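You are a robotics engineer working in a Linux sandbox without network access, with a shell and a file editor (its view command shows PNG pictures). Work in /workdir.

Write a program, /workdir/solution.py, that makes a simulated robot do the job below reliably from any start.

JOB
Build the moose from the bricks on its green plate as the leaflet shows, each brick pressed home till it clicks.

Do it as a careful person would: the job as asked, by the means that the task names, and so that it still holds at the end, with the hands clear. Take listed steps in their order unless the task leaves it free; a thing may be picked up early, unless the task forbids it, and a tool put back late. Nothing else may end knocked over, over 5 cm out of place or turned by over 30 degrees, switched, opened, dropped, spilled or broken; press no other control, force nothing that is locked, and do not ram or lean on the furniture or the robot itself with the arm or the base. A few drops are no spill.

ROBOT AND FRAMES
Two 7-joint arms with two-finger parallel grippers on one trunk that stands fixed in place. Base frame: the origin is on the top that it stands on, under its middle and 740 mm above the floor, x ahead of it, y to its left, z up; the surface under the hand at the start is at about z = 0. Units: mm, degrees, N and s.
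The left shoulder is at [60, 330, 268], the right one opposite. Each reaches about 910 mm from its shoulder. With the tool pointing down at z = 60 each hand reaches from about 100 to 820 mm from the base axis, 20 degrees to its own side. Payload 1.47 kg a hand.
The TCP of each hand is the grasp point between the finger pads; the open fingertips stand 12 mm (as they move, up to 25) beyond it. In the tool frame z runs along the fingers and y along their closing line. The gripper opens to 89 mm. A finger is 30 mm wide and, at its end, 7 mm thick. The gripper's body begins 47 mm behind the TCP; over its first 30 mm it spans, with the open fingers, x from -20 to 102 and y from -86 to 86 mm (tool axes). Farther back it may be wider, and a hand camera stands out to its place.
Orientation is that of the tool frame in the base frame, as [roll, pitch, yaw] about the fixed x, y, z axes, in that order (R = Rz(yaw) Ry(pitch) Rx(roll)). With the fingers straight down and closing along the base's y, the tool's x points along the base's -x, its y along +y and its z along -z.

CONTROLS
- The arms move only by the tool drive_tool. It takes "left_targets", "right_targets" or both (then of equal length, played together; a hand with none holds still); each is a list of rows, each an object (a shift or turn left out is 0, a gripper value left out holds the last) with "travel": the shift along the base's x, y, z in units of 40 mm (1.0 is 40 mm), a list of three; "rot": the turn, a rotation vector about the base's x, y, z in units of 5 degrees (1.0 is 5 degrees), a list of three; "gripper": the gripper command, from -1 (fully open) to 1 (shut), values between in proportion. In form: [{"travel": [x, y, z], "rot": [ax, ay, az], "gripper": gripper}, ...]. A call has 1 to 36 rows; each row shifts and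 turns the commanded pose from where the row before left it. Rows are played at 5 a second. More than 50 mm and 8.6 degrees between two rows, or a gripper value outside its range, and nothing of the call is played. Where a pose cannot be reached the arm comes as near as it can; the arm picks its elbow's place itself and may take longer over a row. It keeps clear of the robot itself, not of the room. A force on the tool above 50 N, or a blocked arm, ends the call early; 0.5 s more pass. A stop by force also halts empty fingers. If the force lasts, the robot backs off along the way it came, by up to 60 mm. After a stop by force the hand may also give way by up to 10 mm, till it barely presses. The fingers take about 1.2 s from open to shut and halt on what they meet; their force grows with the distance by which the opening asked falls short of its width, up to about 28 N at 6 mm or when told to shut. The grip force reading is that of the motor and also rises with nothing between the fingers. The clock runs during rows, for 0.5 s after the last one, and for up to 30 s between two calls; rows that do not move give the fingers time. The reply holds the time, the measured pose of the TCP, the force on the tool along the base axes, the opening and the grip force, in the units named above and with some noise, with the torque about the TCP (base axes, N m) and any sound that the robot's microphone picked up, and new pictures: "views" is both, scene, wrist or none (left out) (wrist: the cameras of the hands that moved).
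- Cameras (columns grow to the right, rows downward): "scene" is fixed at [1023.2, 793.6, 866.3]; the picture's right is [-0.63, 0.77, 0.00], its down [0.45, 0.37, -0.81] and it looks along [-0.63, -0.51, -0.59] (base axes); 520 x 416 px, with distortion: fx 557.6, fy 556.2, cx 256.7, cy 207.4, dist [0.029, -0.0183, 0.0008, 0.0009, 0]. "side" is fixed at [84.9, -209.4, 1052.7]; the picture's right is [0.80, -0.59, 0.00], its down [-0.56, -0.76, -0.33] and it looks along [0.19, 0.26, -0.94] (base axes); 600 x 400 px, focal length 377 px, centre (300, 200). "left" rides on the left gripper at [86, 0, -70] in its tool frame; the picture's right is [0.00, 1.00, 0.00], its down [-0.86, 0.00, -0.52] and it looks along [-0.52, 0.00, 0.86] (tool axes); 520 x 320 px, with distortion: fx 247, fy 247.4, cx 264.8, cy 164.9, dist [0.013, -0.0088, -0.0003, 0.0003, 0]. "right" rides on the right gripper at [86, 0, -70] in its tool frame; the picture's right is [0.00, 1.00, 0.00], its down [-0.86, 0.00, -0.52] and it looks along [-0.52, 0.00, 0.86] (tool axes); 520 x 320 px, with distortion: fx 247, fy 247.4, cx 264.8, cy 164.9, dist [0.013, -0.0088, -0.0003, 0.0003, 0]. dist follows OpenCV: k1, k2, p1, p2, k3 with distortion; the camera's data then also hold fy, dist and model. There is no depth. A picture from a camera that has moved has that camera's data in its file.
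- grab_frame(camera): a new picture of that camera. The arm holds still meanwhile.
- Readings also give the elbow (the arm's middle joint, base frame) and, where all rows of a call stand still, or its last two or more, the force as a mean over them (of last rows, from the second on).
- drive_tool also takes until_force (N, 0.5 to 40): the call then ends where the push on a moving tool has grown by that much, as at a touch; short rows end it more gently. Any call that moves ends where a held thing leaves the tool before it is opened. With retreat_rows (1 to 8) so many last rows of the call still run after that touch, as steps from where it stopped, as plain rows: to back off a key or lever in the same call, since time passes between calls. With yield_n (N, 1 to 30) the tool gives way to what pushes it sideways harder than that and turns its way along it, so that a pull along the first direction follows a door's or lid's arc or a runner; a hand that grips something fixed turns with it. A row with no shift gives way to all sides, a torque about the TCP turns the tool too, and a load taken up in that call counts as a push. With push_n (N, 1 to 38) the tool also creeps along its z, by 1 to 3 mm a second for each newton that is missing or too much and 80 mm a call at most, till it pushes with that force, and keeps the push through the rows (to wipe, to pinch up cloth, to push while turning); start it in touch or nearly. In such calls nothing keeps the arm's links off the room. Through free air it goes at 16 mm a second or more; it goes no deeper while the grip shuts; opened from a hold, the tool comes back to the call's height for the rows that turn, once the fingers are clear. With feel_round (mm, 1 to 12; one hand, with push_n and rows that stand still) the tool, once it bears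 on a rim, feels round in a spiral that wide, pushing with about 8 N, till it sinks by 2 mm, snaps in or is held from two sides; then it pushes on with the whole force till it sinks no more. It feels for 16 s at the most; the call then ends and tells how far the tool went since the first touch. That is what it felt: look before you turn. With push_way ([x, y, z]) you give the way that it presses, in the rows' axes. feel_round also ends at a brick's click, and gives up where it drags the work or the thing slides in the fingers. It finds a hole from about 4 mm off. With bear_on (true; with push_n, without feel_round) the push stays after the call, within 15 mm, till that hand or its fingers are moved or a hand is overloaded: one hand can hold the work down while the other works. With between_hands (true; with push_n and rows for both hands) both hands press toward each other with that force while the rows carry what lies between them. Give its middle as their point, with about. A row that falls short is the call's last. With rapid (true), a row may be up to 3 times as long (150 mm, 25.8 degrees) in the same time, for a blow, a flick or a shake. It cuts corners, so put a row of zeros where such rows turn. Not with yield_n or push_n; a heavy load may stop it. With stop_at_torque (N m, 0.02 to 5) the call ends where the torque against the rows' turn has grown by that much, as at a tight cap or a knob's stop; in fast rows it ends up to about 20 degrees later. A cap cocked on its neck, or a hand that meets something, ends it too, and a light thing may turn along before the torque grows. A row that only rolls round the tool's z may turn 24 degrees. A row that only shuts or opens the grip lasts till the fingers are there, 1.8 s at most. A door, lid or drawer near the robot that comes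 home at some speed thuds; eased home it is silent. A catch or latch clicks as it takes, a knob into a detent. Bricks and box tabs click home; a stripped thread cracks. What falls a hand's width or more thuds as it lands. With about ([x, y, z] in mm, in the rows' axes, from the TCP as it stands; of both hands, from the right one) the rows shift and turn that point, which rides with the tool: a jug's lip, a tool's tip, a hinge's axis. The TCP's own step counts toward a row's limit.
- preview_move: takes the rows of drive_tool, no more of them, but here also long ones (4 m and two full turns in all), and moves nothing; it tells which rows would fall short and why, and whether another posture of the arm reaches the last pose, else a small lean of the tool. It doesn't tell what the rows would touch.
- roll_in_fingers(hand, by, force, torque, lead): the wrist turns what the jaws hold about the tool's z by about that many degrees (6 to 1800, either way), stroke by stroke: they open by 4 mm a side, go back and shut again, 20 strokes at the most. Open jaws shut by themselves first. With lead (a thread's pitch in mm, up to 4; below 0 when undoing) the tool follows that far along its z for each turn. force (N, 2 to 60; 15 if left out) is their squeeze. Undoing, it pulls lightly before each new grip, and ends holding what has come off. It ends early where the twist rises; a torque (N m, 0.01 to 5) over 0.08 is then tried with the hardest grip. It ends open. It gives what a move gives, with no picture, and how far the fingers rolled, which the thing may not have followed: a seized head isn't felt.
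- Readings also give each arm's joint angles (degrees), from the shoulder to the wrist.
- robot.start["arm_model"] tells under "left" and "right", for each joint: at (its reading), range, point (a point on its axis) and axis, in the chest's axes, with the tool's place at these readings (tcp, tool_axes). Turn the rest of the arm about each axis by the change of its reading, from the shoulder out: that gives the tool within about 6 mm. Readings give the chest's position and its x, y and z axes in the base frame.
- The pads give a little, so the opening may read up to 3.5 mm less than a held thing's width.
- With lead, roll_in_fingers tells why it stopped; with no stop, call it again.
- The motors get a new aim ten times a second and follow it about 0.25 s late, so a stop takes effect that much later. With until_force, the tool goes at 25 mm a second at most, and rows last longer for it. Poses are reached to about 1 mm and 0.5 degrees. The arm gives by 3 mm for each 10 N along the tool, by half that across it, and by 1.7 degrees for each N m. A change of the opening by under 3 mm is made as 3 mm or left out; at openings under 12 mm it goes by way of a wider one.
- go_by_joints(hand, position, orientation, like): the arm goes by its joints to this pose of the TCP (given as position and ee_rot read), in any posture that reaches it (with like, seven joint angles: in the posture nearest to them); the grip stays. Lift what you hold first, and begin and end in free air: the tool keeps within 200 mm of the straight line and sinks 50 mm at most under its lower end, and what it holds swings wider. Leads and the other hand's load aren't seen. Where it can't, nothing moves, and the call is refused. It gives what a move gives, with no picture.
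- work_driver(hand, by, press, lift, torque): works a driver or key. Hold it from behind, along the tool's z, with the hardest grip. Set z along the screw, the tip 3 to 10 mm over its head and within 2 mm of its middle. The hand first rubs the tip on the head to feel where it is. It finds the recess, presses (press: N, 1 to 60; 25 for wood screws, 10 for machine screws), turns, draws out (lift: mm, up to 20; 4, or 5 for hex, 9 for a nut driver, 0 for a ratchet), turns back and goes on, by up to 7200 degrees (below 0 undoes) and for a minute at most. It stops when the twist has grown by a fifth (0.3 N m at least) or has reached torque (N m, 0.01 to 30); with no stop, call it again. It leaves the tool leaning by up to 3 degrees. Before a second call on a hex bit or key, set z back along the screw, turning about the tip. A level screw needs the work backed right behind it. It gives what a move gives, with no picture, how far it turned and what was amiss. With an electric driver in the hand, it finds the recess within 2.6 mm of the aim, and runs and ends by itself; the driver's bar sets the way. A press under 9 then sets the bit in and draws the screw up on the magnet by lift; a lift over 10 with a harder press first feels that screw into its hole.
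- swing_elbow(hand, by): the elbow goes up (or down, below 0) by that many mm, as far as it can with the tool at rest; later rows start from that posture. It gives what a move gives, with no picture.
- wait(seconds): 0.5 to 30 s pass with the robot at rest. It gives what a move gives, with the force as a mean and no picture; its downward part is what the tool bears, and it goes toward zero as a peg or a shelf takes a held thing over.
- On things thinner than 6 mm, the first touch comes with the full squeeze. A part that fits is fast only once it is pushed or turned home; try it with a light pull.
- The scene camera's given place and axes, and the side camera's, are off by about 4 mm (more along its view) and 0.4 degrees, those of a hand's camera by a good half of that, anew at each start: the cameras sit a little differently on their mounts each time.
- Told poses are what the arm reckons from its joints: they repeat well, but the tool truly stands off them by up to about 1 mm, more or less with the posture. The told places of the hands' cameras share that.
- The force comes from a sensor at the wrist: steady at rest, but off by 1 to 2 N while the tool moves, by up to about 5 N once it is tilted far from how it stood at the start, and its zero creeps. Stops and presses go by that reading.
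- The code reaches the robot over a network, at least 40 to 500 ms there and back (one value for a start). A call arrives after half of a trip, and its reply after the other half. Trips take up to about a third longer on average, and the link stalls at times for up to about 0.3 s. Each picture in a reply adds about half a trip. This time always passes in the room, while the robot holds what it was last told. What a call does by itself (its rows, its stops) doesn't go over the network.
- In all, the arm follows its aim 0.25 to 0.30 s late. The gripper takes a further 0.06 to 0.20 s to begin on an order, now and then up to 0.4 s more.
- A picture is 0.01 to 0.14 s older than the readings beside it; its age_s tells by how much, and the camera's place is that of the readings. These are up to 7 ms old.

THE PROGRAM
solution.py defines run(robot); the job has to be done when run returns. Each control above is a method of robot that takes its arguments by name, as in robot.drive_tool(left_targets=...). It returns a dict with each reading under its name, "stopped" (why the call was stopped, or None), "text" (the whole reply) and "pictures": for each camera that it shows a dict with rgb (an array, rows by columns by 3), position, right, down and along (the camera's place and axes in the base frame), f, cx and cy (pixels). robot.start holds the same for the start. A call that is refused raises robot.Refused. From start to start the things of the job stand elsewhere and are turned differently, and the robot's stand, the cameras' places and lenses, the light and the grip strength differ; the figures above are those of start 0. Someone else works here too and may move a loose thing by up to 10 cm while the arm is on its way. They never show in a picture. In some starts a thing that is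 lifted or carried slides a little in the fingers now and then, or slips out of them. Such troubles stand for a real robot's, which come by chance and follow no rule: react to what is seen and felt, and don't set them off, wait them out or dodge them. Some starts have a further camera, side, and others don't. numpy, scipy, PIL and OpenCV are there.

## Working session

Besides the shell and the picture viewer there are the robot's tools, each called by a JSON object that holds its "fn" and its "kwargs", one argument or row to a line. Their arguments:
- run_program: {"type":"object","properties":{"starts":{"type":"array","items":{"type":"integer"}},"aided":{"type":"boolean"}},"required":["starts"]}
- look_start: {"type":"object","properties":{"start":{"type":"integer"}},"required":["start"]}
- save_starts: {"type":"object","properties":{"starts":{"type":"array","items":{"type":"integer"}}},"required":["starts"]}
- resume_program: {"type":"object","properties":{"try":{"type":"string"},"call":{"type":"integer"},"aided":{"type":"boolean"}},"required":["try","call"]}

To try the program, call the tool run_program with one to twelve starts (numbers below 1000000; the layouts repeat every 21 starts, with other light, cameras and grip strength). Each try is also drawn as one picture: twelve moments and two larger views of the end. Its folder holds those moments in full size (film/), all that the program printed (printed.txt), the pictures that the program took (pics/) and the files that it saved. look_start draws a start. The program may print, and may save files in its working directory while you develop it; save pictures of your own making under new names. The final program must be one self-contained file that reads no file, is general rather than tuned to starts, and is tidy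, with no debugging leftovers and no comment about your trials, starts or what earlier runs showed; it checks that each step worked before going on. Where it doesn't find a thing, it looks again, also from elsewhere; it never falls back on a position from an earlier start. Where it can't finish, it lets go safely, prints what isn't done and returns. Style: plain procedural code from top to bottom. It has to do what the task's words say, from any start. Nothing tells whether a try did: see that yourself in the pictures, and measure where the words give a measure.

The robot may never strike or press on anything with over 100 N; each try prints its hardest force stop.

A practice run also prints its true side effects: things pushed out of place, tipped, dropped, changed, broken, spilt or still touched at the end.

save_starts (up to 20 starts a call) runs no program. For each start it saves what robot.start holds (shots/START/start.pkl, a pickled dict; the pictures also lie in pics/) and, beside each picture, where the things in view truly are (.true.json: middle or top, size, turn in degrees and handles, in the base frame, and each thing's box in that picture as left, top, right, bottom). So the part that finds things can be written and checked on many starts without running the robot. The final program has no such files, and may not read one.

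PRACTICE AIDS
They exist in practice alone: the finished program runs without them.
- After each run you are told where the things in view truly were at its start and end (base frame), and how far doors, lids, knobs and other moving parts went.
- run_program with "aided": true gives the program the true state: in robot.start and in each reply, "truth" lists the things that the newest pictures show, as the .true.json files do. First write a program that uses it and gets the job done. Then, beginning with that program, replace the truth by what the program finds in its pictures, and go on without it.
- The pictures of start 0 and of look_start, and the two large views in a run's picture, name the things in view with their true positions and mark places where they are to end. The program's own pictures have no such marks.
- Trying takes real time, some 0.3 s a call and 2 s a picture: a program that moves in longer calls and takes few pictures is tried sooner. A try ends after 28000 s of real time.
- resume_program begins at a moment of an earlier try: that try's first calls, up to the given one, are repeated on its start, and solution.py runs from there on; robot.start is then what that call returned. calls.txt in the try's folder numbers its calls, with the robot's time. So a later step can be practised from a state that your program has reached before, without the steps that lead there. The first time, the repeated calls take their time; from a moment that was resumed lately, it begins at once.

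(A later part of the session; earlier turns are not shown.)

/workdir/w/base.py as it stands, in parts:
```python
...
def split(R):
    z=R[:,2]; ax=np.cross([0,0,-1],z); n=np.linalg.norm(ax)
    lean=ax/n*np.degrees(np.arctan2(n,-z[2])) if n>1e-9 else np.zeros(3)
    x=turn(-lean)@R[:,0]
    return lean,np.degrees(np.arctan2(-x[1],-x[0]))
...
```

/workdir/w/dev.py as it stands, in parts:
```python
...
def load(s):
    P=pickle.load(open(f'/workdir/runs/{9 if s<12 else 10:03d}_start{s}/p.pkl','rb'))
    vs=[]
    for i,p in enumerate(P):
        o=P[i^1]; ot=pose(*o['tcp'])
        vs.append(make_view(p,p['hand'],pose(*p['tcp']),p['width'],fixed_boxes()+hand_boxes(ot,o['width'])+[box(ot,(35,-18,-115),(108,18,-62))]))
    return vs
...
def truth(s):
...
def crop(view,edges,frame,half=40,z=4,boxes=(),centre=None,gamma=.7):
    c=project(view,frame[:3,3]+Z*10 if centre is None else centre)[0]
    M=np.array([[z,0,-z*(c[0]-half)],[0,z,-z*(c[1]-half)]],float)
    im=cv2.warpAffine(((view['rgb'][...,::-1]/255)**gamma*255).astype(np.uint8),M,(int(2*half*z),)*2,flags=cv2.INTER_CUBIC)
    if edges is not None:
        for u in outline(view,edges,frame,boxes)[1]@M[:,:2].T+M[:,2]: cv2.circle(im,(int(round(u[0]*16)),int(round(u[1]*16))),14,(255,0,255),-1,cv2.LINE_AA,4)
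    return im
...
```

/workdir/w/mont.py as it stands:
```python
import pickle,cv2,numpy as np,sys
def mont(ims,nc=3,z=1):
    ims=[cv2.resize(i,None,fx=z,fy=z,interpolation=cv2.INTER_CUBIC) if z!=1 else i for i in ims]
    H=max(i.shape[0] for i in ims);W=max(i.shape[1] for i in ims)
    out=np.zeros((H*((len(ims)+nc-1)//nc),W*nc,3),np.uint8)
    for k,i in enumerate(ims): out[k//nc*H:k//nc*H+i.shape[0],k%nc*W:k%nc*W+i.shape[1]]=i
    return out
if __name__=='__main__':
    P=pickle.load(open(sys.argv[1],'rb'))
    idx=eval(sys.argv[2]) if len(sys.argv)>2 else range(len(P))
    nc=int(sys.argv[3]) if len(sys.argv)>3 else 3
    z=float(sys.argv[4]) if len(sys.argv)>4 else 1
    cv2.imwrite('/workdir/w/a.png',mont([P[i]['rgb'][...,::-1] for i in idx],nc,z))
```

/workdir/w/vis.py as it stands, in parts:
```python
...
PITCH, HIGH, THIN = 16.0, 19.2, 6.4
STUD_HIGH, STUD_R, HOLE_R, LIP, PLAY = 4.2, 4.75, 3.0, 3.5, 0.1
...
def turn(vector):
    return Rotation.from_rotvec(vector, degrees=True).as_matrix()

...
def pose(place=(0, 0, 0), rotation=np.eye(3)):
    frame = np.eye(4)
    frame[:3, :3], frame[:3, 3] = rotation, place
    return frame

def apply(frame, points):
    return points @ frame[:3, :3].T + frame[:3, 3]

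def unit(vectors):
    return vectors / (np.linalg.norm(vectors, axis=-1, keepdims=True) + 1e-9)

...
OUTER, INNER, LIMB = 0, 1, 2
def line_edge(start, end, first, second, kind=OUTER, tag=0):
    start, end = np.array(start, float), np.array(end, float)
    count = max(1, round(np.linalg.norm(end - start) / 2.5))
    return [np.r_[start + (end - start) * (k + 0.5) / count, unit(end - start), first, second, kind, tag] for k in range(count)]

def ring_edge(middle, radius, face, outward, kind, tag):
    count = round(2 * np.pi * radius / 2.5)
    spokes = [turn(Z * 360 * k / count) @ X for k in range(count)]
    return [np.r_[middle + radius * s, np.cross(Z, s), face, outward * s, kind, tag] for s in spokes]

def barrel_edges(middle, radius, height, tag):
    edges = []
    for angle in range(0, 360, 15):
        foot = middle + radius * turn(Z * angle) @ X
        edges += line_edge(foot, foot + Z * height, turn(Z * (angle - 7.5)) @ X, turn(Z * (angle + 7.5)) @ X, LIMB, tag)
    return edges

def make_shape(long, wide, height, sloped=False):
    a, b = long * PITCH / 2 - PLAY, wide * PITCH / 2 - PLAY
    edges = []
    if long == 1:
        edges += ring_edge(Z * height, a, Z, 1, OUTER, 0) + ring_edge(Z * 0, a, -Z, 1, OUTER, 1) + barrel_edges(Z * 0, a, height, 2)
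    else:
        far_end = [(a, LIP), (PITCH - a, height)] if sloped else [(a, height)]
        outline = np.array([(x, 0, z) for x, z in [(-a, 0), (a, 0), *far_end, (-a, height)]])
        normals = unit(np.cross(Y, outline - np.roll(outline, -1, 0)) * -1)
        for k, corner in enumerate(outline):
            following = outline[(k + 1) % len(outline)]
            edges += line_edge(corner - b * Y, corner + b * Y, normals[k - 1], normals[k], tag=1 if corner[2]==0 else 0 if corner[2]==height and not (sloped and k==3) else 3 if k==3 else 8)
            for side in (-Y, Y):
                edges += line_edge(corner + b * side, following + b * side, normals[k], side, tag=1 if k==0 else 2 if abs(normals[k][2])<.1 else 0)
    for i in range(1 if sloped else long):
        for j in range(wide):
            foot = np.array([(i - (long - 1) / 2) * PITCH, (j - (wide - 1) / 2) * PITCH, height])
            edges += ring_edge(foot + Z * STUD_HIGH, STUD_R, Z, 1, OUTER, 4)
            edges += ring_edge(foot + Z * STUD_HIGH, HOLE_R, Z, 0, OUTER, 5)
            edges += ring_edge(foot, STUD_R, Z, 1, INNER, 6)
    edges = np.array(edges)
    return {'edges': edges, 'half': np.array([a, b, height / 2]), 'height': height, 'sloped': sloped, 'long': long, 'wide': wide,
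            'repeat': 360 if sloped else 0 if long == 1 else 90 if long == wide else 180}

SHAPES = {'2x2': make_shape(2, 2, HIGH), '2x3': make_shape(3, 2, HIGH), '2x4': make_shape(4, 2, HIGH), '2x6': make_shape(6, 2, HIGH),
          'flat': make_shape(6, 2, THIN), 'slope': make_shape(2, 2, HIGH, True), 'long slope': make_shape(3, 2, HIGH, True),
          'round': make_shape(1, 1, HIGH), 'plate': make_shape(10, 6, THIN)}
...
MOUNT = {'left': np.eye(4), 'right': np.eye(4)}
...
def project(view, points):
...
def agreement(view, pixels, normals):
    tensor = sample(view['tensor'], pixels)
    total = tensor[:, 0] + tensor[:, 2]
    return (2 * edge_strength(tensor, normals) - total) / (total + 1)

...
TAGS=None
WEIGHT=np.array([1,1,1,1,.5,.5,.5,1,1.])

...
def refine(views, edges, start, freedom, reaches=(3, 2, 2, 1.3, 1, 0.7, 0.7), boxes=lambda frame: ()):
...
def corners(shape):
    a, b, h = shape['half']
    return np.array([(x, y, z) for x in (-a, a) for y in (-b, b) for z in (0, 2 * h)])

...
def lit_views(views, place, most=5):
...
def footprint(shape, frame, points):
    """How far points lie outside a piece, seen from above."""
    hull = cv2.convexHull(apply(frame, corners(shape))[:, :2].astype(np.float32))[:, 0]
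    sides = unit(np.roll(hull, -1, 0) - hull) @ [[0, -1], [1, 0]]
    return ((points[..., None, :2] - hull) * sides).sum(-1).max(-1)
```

View /workdir/w/a.png

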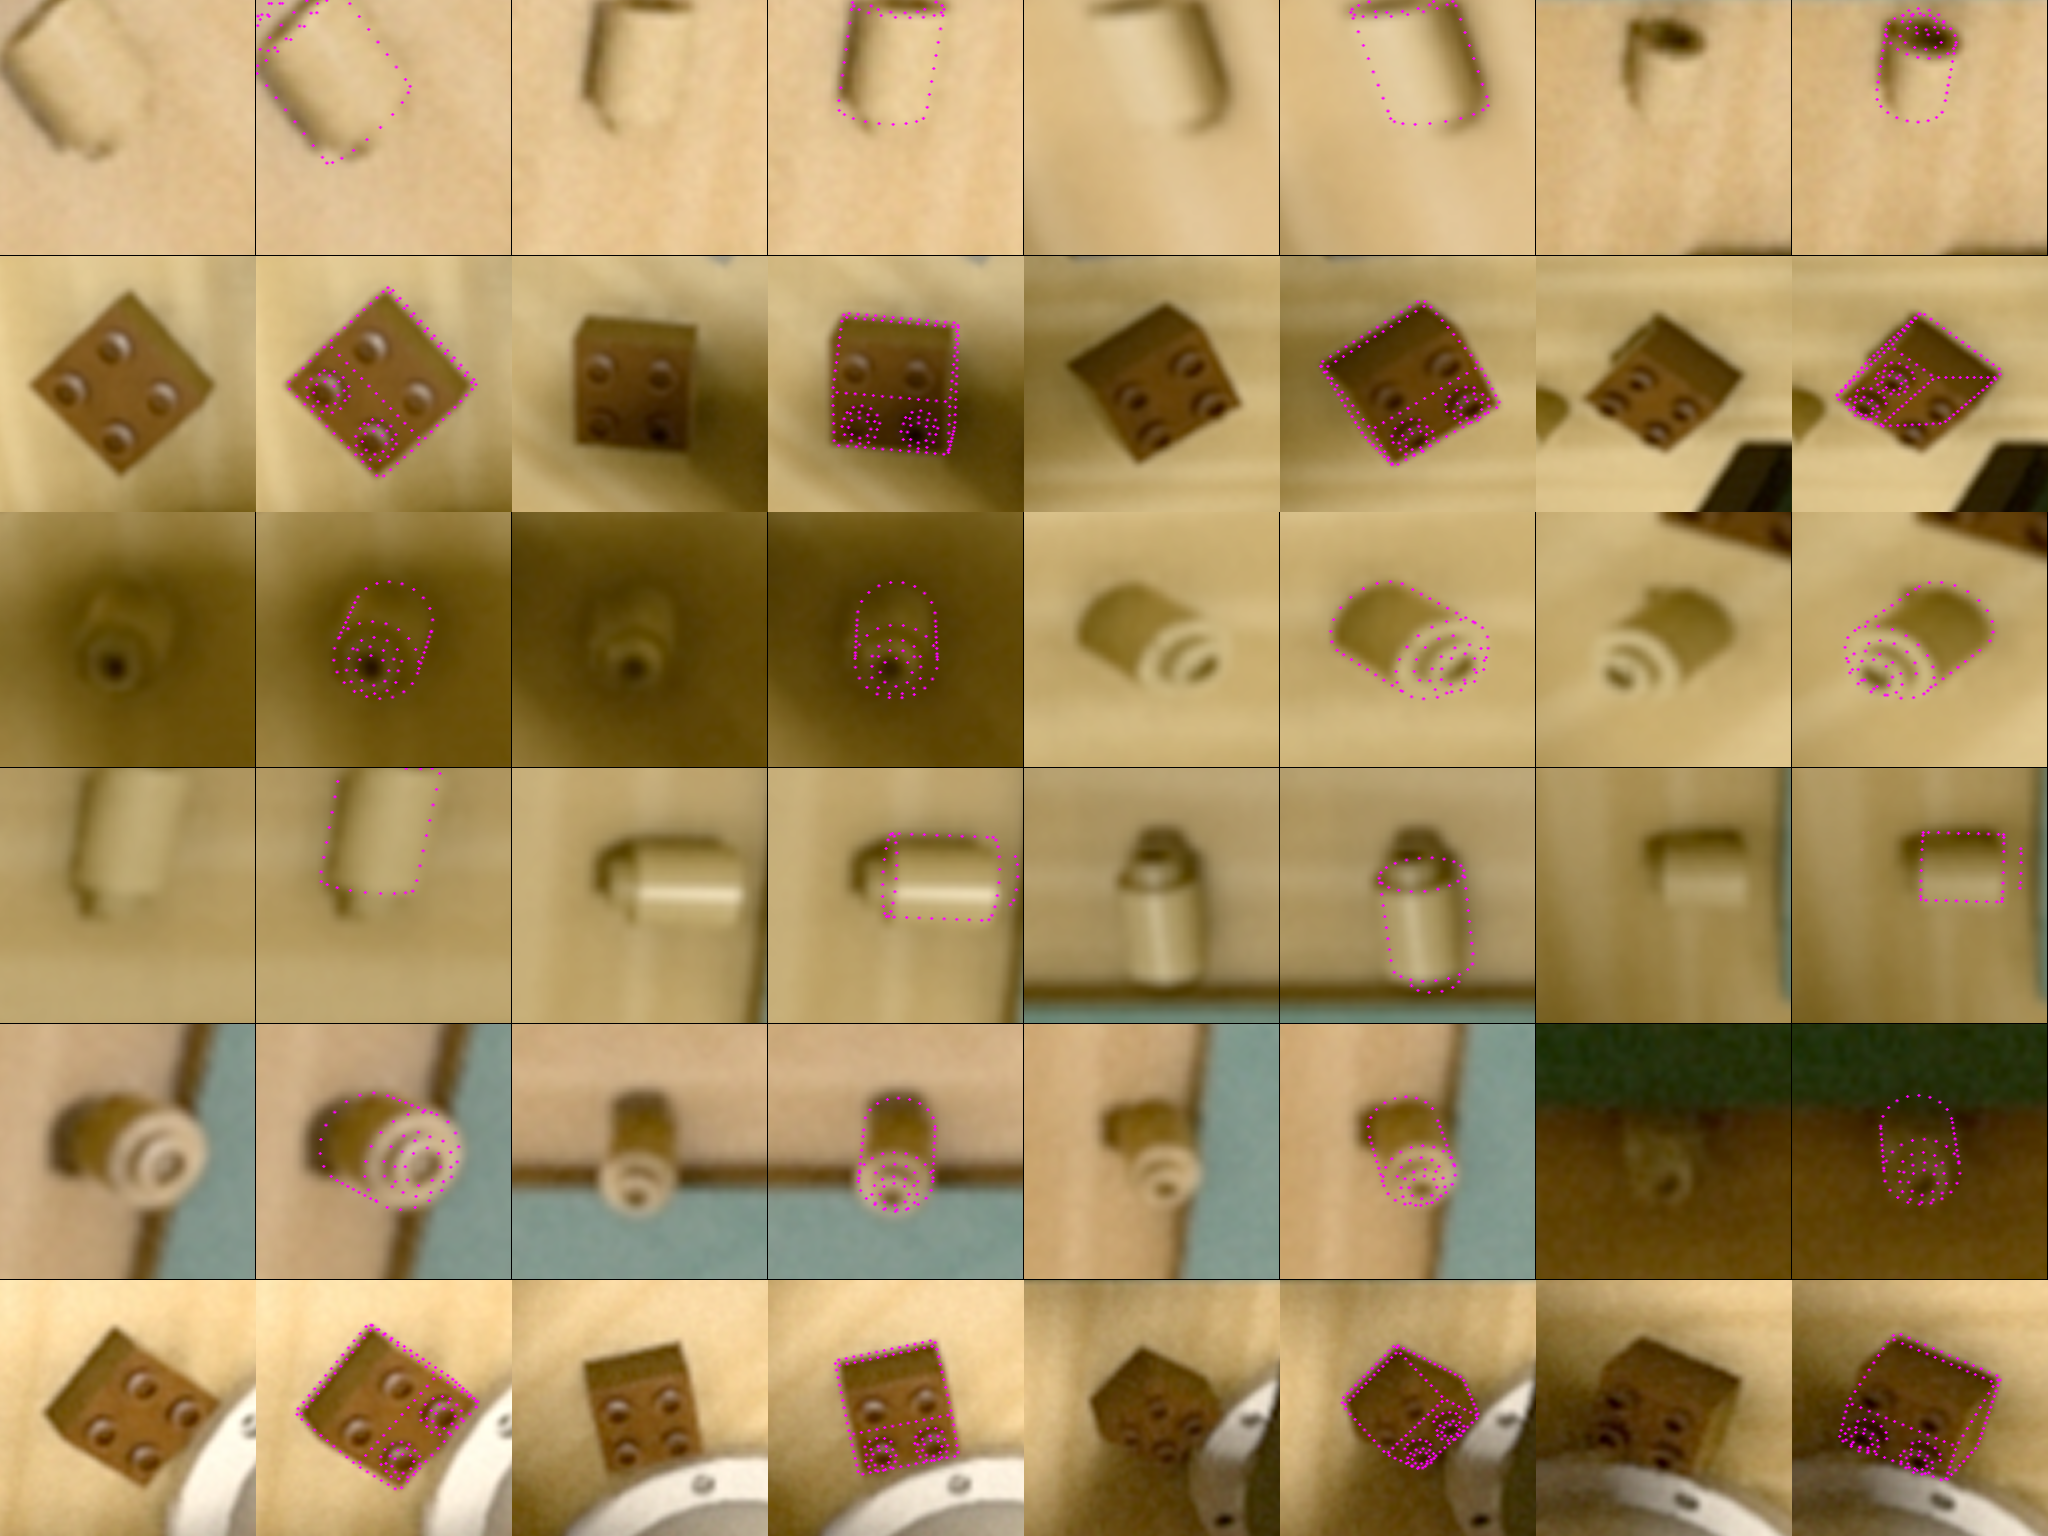

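```bash
cd /workdir/w; cat > t7.py <<'E'
from dev import *
cal=pickle.load(open('cal.pkl','rb'))
ims=[]
def ring(v,c,r,z,col):
    a=np.linspace(0,2*np.pi,60); P=np.c_[c[0]+r*np.cos(a),c[1]+r*np.sin(a),0*a+z]
    return project(v,P)[0],col
for s,i,c in [(16,27,(60,-330)),(16,25,(60,-330)),(16,19,(60,-330)),(16,15,(60,-330)),(2,24,(0,0)),(2,26,(0,0)),(2,4,(0,0)),(2,18,(60,330))]:
    MOUNT.update(cal[s]['MOUNT']); v=load(s)[i]
    u=project(v,np.array([*c,20.]))[0]; z=3.;h=85
    M=np.array([[z,0,-z*(u[0]-h)],[0,z,-z*(u[1]-h)]])
    im=cv2.warpAffine(((v['rgb'][...,::-1]/255)**.7*255).astype(np.uint8),M,(int(2*h*z),)*2,flags=cv2.INTER_CUBIC)
    for q,col in ([ring(v,c,63,0,(0,0,255)),ring(v,c,63,12,(0,255,0)),ring(v,c,63,24,(255,0,0))] if c[0] else [ring(v,c,48,0,(0,0,255)),ring(v,c,48,40,(0,255,0))]):
        for p in q@M[:,:2].T+M[:,2]: cv2.circle(im,tuple(np.clip(p,-1e4,1e4).astype(int).tolist()),1,col,-1)
    ims.append(im)
cv2.imwrite('a.png',mont(ims,4))
E
python3 t7.py
```

```text
(no output)
```

View /workdir/w/a.png

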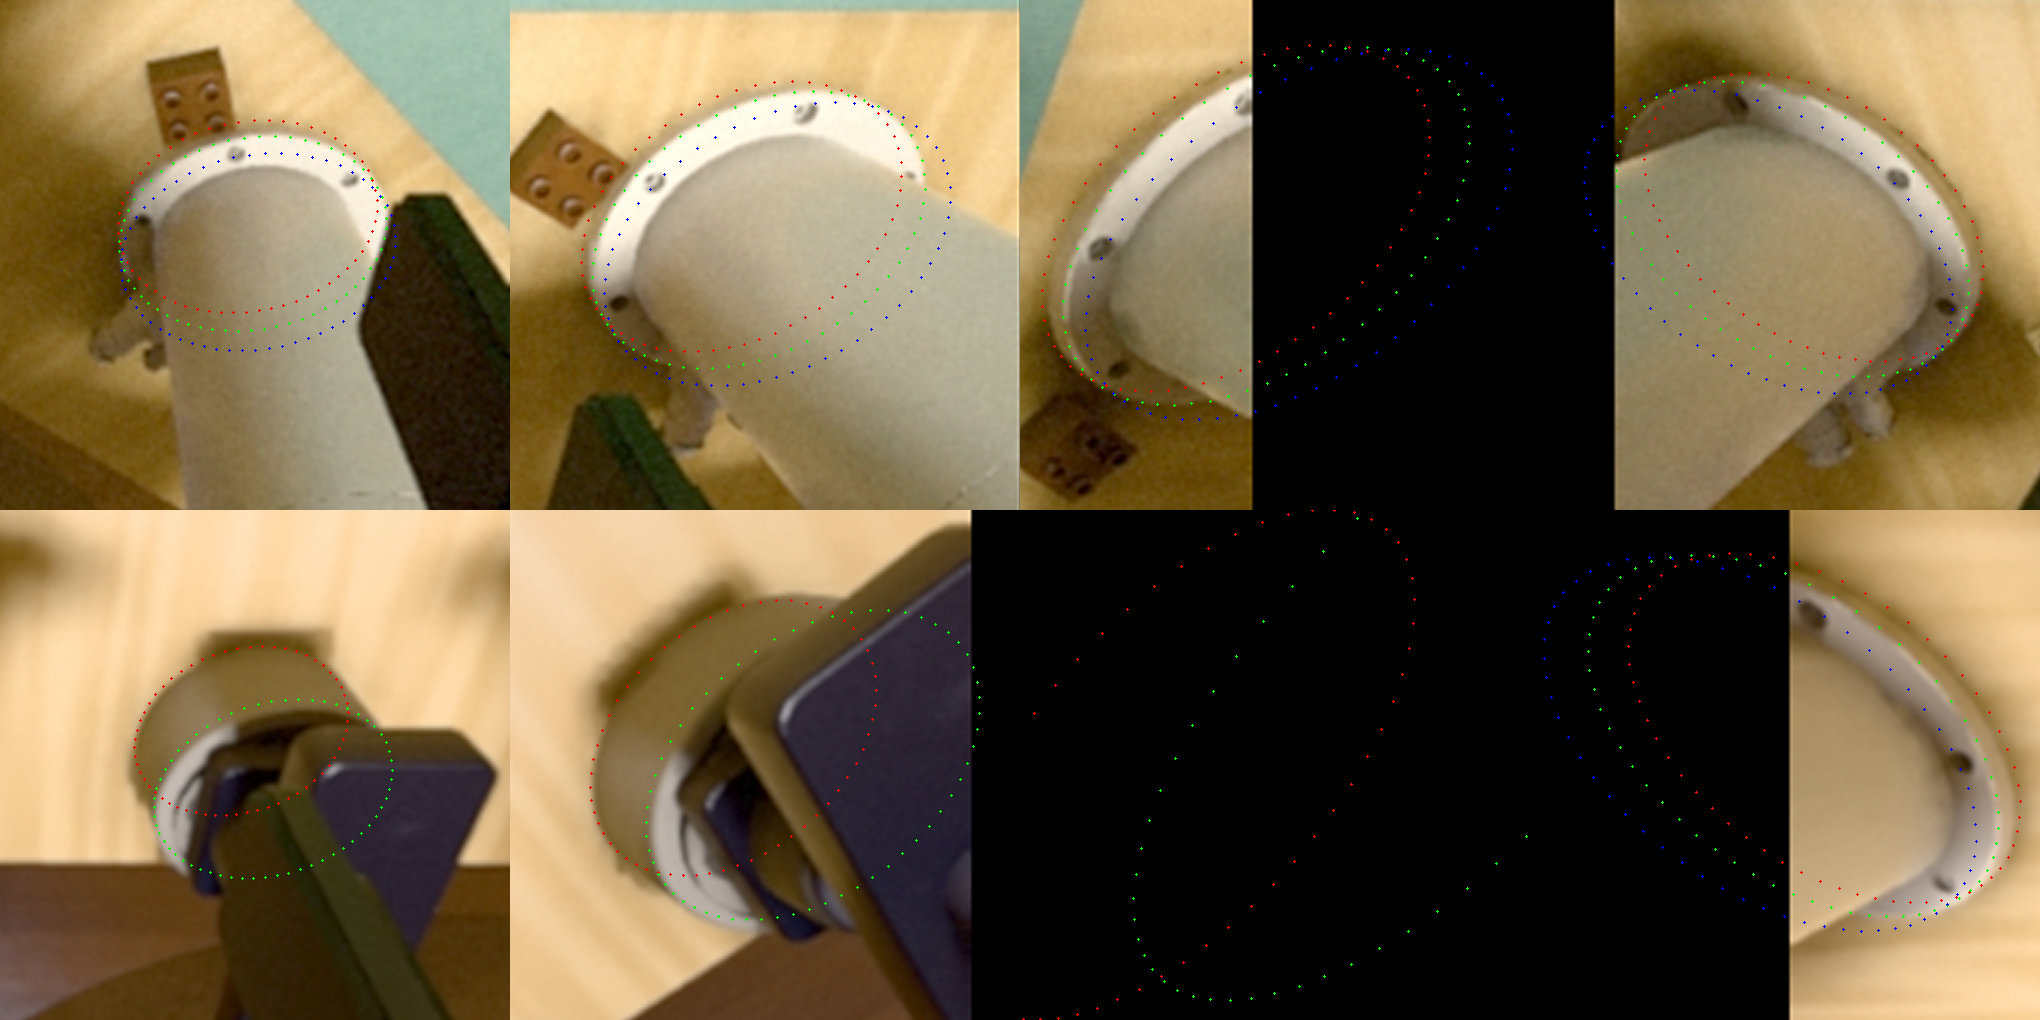

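```bash
cd /workdir/w; python3 - <<'E'
s=open('vis.py').read()
old=s[s.index("def make_shape"):s.index("    edges = np.array(edges)\n")]
new='''def make_shape(long, wide, height, sloped=False):
    a, b = long * PITCH / 2 - PLAY, wide * PITCH / 2 - PLAY
    edges = []
    if long == 1:
        edges += ring_edge(Z * height, a, Z, 1, OUTER, 0) + ring_edge(Z * 0, a, -Z, 1, OUTER, 1) + barrel_edges(Z * 0, a, height, 2)
        edges += ring_edge(Z * 0, STUD_R, -Z, 0, OUTER, 7) + barrel_edges(Z * height, STUD_R, STUD_HIGH, 9)
    else:
        far_end = [(a, LIP), (PITCH - a, height)] if sloped else [(a, height)]
        outline = np.array([(x, 0, z) for x, z in [(-a, 0), (a, 0), *far_end, (-a, height)]])
        normals = unit(np.cross(Y, np.roll(outline, -1, 0) - outline))
        for k, corner in enumerate(outline):
            following = outline[(k + 1) % len(outline)]
            edges += line_edge(corner - b * Y, corner + b * Y, normals[k - 1], normals[k], tag={1:8,2:8,3:3}[k] if sloped and k in(1,2,3) else 1 if corner[2]==0 else 0)
            for side in (-Y, Y):
                edges += line_edge(corner + b * side, following + b * side, normals[k], side, tag=1 if k==0 else 2 if abs(normals[k][2])<.1 else 0)
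    for i in range(1 if sloped else long):
        for j in range(wide):
            foot = np.array([(i - (long - 1) / 2) * PITCH, (j - (wide - 1) / 2) * PITCH, height])
            edges += ring_edge(foot + Z * STUD_HIGH, STUD_R, Z, 1, OUTER, 4)
            edges += ring_edge(foot + Z * STUD_HIGH, HOLE_R, Z, 0, OUTER, 5)
            edges += ring_edge(foot, STUD_R, Z, 1, INNER, 6)
'''
s=s.replace(old,new).replace("WEIGHT=np.array([1,1,1,1,.5,.5,.5,1,1.])","WEIGHT=np.array([1,.8,.7,.3,.6,.8,1,1,.6,1])")
open('vis.py','w').write(s)
E
cat > t8.py <<'E'
from dev import *
cal=pickle.load(open('cal.pkl','rb'))
print(np.round(SHAPES['2x2']['edges'][[0,20],6:12],1))
for s in map(int,sys.argv[1:]):
    MOUNT.update(cal[s]['MOUNT']); vs=load(s); out=[]
    D=[x for r in pickle.load(open(f'det{s}.pkl','rb')) for x in r if x['score']>.6]
    D+=[dict(x,pose=x['pose']@pose(Z*HIGH,turn(Y*180))) for x in D if x['shape']=='round' and x['pose'][2,2]<.5]
    for x in D:
        e=SHAPES[x['shape']]['edges']; A=np.zeros((2,10)); N=np.zeros((2,10))
        if footprint(SHAPES['plate'],cal[s]['plate'],apply(x['pose'],corners(SHAPES[x['shape']])*.85)).min()<-2: continue
        lv=lit_views(vs,x['pose'][:3,3]+Z*18,5)
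        for v in lv:
            for k,f in enumerate([x['pose'],refine([v],e,x['pose'],[.5,.5,.01,.01,.01,.01],(1.5,1))]):
                V.TAGS=1; tag=outline(v,e,f)[4].astype(int); V.TAGS=None
                p,px,n,d,sh=outline(v,e,f)
                if len(p)<5: continue
                sh=sh/WEIGHT[tag]
                A[k]+=np.bincount(tag,agreement(v,px,n)*sh,10); N[k]+=np.bincount(tag,sh,10)
        out.append(dict(x,A=A/max(1,len(lv)),N=N/max(1,len(lv))))
    pickle.dump(out,open(f'tag{s}.pkl','wb'))
E
export OMP_NUM_THREADS=1 OPENBLAS_NUM_THREADS=1; python3 t8.py 0 2 4 6 8 10 12 14 16 18 20 & python3 t8.py 1 3 5 7 9 11 13 15 17 19; wait
cat > t9.py <<'E'
from dev import *
A=pickle.load(open('acc.pkl','rb'))
G=[];F=[]
for s in range(21):
    D=pickle.load(open(f'tag{s}.pkl','rb')); T=[t for t in truth(s) if t['shape']!='plate']
    for x in D: x['c']=apply(x['pose'],Z*(SHAPES[x['shape']]['height']+STUD_HIGH)/2)
    for x in A[s]:
        if x.get('colour')=='beige' and x['shape']!='flat': T.append(dict(shape=x['shape'],centre=apply(x['pose'],Z*11.7),pose=x['pose'],tilt=0,colour='beige'))
    used=set()
    for t in T:
        ok=lambda x:x['shape']==t['shape'] and np.linalg.norm(x['c']-t['centre'])<6 and (x['shape']=='round' or abs((np.degrees(np.arctan2(x['pose'][1,0],x['pose'][0,0])-np.arctan2(t['pose'][1,0],t['pose'][0,0]))+45)%90-45)<15)
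        near=[i for i,x in enumerate(D) if footprint(SHAPES[x['shape']],x['pose'],t['centre'])<3 or footprint(SHAPES[t['shape']],t['pose'],x['c'])<3]
        used|=set(near)
        g=[D[i] for i in near if ok(D[i])]; b=[D[i] for i in near if not ok(D[i])]
        if not g: print('no good',s,t['shape'],t['centre']); continue
        G.append((s,t,g,b))
    F+=[x for i,x in enumerate(D) if i not in used]
def sc(x,k,W,q0,ex): 
    n=x['N'][k]@W+1e-6; return (x['A'][k]@W/n-q0)*n**ex/130**(ex-.5)
for k in (0,1):
  for W in (np.array([1,1,1,1,.5,.5,.5,1,1,1]),WEIGHT,np.array([.8,.5,.5,.2,.7,1,1,1,.4,1])):
    for q0,ex in [(.2,.5),(.2,.7),(.25,.7),(.3,.7),(.25,1),(.3,1)]:
        m=np.array([max([sc(x,k,W,q0,ex) for x in b]+[0])/max(max(sc(x,k,W,q0,ex) for x in g),.01) for s,t,g,b in G])
        print(k,W[:4],q0,ex,np.round(np.sort(m)[::-1][[0,1,2,3,5,10,20,50]],2),[(G[i][0],G[i][1]['shape']) for i in np.argsort(-m)[:3]])
E
python3 t9.py
```

```text
[[-1.  0.  0.  0.  0. -1.]
 [ 0.  0. -1. -0. -1. -0.]]
[[-1.  0.  0.  0.  0. -1.]
 [ 0.  0. -1. -0. -1. -0.]]
0 [1. 1. 1. 1.] 0.2 0.5 [1.27 1.25 1.15 1.11 1.05 0.95 0.88 0.81] [(8, '2x2'), (10, '2x2'), (16, '2x2')]
0 [1. 1. 1. 1.] 0.2 0.7 [1.25 1.25 1.24 1.13 1.01 0.93 0.86 0.79] [(2, 'round'), (8, '2x2'), (10, '2x2')]
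0 [1. 1. 1. 1.] 0.25 0.7 [1.34 1.33 1.18 1.11 1.03 0.93 0.84 0.76] [(8, '2x2'), (10, '2x2'), (16, '2x2')]
0 [1. 1. 1. 1.] 0.3 0.7 [1.53 1.5  1.25 1.16 1.08 0.94 0.84 0.74] [(8, '2x2'), (10, '2x2'), (16, '2x2')]
0 [1. 1. 1. 1.] 0.25 1 [1.44 1.31 1.3  1.14 1.   0.93 0.83 0.75] [(2, 'round'), (8, '2x2'), (10, '2x2')]
0 [1. 1. 1. 1.] 0.3 1 [1.49 1.47 1.21 1.12 1.   0.9  0.8  0.71] [(8, '2x2'), (10, '2x2'), (16, '2x2')]
0 [1.  0.8 0.7 0.3] 0.2 0.5 [1.47 1.45 1.23 1.16 1.14 0.98 0.91 0.84] [(10, '2x2'), (8, '2x2'), (7, '2x2')]
0 [1.  0.8 0.7 0.3] 0.2 0.7 [1.4  1.39 1.37 1.15 1.09 0.91 0.87 0.79] [(2, 'round'), (10, '2x2'), (8, '2x2')]
0 [1.  0.8 0.7 0.3] 0.25 0.7 [1.67 1.61 1.24 1.2  1.14 0.94 0.87 0.79] [(10, '2x2'), (8, '2x2'), (7, '2x2')]
0 [1.  0.8 0.7 0.3] 0.3 0.7 [3.32 2.44 2.19 1.42 1.31 0.99 0.89 0.78] [(1, '2x4'), (10, '2x2'), (8, '2x2')]
0 [1.  0.8 0.7 0.3] 0.25 1 [1.68 1.54 1.47 1.13 1.07 0.87 0.82 0.73] [(2, 'round'), (10, '2x2'), (8, '2x2')]
0 [1.  0.8 0.7 0.3] 0.3 1 [2.55 2.25 2.   1.31 1.19 0.88 0.81 0.72] [(1, '2x4'), (10, '2x2'), (8, '2x2')]
0 [0.8 0.5 0.5 0.2] 0.2 0.5 [1.68 1.6  1.36 1.31 1.18 1.   0.94 0.85] [(10, '2x2'), (8, '2x2'), (1, '2x4')]
0 [0.8 0.5 0.5 0.2] 0.2 0.7 [1.57 1.48 1.46 1.24 1.12 0.92 0.87 0.79] [(10, '2x2'), (8, '2x2'), (2, 'round')]
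0 [0.8 0.5 0.5 0.2] 0.25 0.7 [2.74 2.19 1.92 1.45 1.21 1.01 0.9  0.79] [(1, '2x4'), (10, '2x2'), (8, '2x2')]
0 [0.8 0.5 0.5 0.2] 0.3 0.7 [46.27 26.31 18.2   7.3   3.64  1.39  0.93  0.8 ] [(1, '2x4'), (16, '2x6'), (13, '2x6')]
0 [0.8 0.5 0.5 0.2] 0.25 1 [2.03 1.97 1.77 1.72 1.19 0.88 0.82 0.74] [(1, '2x4'), (10, '2x2'), (2, 'round')]
0 [0.8 0.5 0.5 0.2] 0.3 1 [40.61 24.43 12.76  6.59  2.54  1.22  0.85  0.73] [(1, '2x4'), (16, '2x6'), (13, '2x6')]
1 [1. 1. 1. 1.] 0.2 0.5 [1.26 1.24 1.15 1.1  1.04 0.97 0.87 0.8 ] [(8, '2x2'), (10, '2x2'), (16, '2x2')]
1 [1. 1. 1. 1.] 0.2 0.7 [1.26 1.24 1.22 1.13 1.   0.96 0.86 0.78] [(2, 'round'), (8, '2x2'), (10, '2x2')]
1 [1. 1. 1. 1.] 0.25 0.7 [1.33 1.31 1.18 1.11 1.02 0.96 0.84 0.76] [(8, '2x2'), (10, '2x2'), (16, '2x2')]
1 [1. 1. 1. 1.] 0.3 0.7 [1.5  1.46 1.25 1.15 1.06 0.96 0.83 0.73] [(8, '2x2'), (10, '2x2'), (16, '2x2')]
1 [1. 1. 1. 1.] 0.25 1 [1.46 1.29 1.28 1.16 1.07 0.92 0.82 0.73] [(2, 'round'), (8, '2x2'), (10, '2x2')]
1 [1. 1. 1. 1.] 0.3 1 [1.45 1.44 1.21 1.11 0.98 0.92 0.78 0.71] [(8, '2x2'), (10, '2x2'), (16, '2x2')]
1 [1.  0.8 0.7 0.3] 0.2 0.5 [1.45 1.43 1.22 1.2  1.1  1.   0.91 0.83] [(10, '2x2'), (8, '2x2'), (7, '2x2')]
1 [1.  0.8 0.7 0.3] 0.2 0.7 [1.41 1.37 1.35 1.14 1.09 0.94 0.86 0.79] [(2, 'round'), (10, '2x2'), (8, '2x2')]
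1 [1.  0.8 0.7 0.3] 0.25 0.7 [1.63 1.57 1.24 1.22 1.08 0.96 0.87 0.78] [(10, '2x2'), (8, '2x2'), (5, '2x6')]
1 [1.  0.8 0.7 0.3] 0.3 0.7 [2.55 2.33 2.07 1.46 1.31 0.98 0.85 0.77] [(1, '2x4'), (10, '2x2'), (8, '2x2')]
1 [1.  0.8 0.7 0.3] 0.25 1 [1.7  1.5  1.43 1.15 1.12 0.87 0.81 0.72] [(2, 'round'), (10, '2x2'), (8, '2x2')]
1 [1.  0.8 0.7 0.3] 0.3 1 [2.15 1.95 1.9  1.35 1.19 0.89 0.81 0.71] [(10, '2x2'), (1, '2x4'), (8, '2x2')]
1 [0.8 0.5 0.5 0.2] 0.2 0.5 [1.65 1.56 1.35 1.28 1.16 1.   0.92 0.83] [(10, '2x2'), (8, '2x2'), (5, '2x6')]
1 [0.8 0.5 0.5 0.2] 0.2 0.7 [1.54 1.48 1.45 1.28 1.07 0.93 0.87 0.79] [(10, '2x2'), (2, 'round'), (8, '2x2')]
1 [0.8 0.5 0.5 0.2] 0.25 0.7 [2.22 2.1  1.84 1.49 1.18 0.95 0.87 0.78] [(1, '2x4'), (10, '2x2'), (8, '2x2')]
1 [0.8 0.5 0.5 0.2] 0.3 0.7 [45.95  6.04  3.21  2.07  1.38  1.    0.9   0.78] [(1, '2x4'), (10, '2x2'), (8, '2x2')]
1 [0.8 0.5 0.5 0.2] 0.25 1 [1.9  1.8  1.65 1.64 1.17 0.9  0.84 0.74] [(10, '2x2'), (2, 'round'), (1, '2x4')]
1 [0.8 0.5 0.5 0.2] 0.3 1 [40.36  5.45  2.87  1.9   1.23  0.88  0.82  0.72] [(1, '2x4'), (10, '2x2'), (8, '2x2')]
```

```bash
cd /workdir/w; cat > t10.py <<'E'
exec(open('t9.py').read().split('for k in (0,1):')[0])
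cal=pickle.load(open('cal.pkl','rb'))
W=np.array([1,1,1,1,.5,.5,.5,1,1,1]);f=lambda x:sc(x,0,W,.2,.6)
m=np.array([max([f(x) for x in b]+[0])/max(f(x) for x in g) for s,t,g,b in G]); ims=[]
for i in np.argsort(-m)[:6]:
    s,t,g,b=G[i]; g=max(g,key=f); b=max(b,key=f)
    print(s,t['shape'],t['colour'],t['centre'],b['shape'],np.round(g['A'][0]/(g['N'][0]+1e-6),2),np.round(b['A'][0]/(b['N'][0]+1e-6),2))
    MOUNT.update(cal[s]['MOUNT']); vs=load(s)
    for v in lit_views(vs,g['pose'][:3,3]+Z*18,4):
        fv=dict(v,rgb=np.dstack([np.hypot(*cv2.split(v['field']))]*3)*255)
        ims+=[crop(v,None,g['pose'],32,4),crop(fv,SHAPES[g['shape']]['edges'],g['pose'],32,4,gamma=1)]
cv2.imwrite('a.png',mont(ims,8))
E
python3 t10.py
```

```text
8 2x2 brown [ 42. 241.  12.] slope [0.43 0.73 0.5  0.   0.16 0.26 0.23 0.   0.   0.  ] [ 0.63  0.52  0.26 -0.1   0.26  0.28  0.28  0.    0.76  0.  ]
10 2x2 brown [-11. 235.  12.] slope [0.43 0.67 0.63 0.   0.13 0.22 0.18 0.   0.   0.  ] [ 0.59  0.5   0.55 -0.07  0.23  0.26  0.17  0.    0.69  0.  ]
16 2x2 brown [  93. -246.   12.] slope [0.4  0.91 0.51 0.   0.17 0.43 0.37 0.   0.   0.  ] [ 0.53  0.89  0.32 -0.05  0.28  0.35  0.4   0.    0.87  0.  ]
7 2x2 brown [  50. -113.   12.] slope [0.55 0.8  0.72 0.   0.19 0.25 0.29 0.   0.   0.  ] [ 0.73  0.84  0.71 -0.11  0.28  0.22  0.3   0.    0.71  0.  ]
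2 round beige [157.15064448  25.35020743  12.1646371 ] 2x4 [0.31 0.93 0.44 0.   0.38 0.64 0.61 0.   0.   0.09] [0.36 0.44 0.18 0.   0.23 0.35 0.36 0.   0.   0.  ]
19 2x3 brown [ 66. 131.  12.] long slope [0.6  0.75 0.67 0.   0.19 0.3  0.32 0.   0.   0.  ] [ 0.63  0.76  0.69 -0.06  0.28  0.34  0.34  0.    0.71  0.  ]
```

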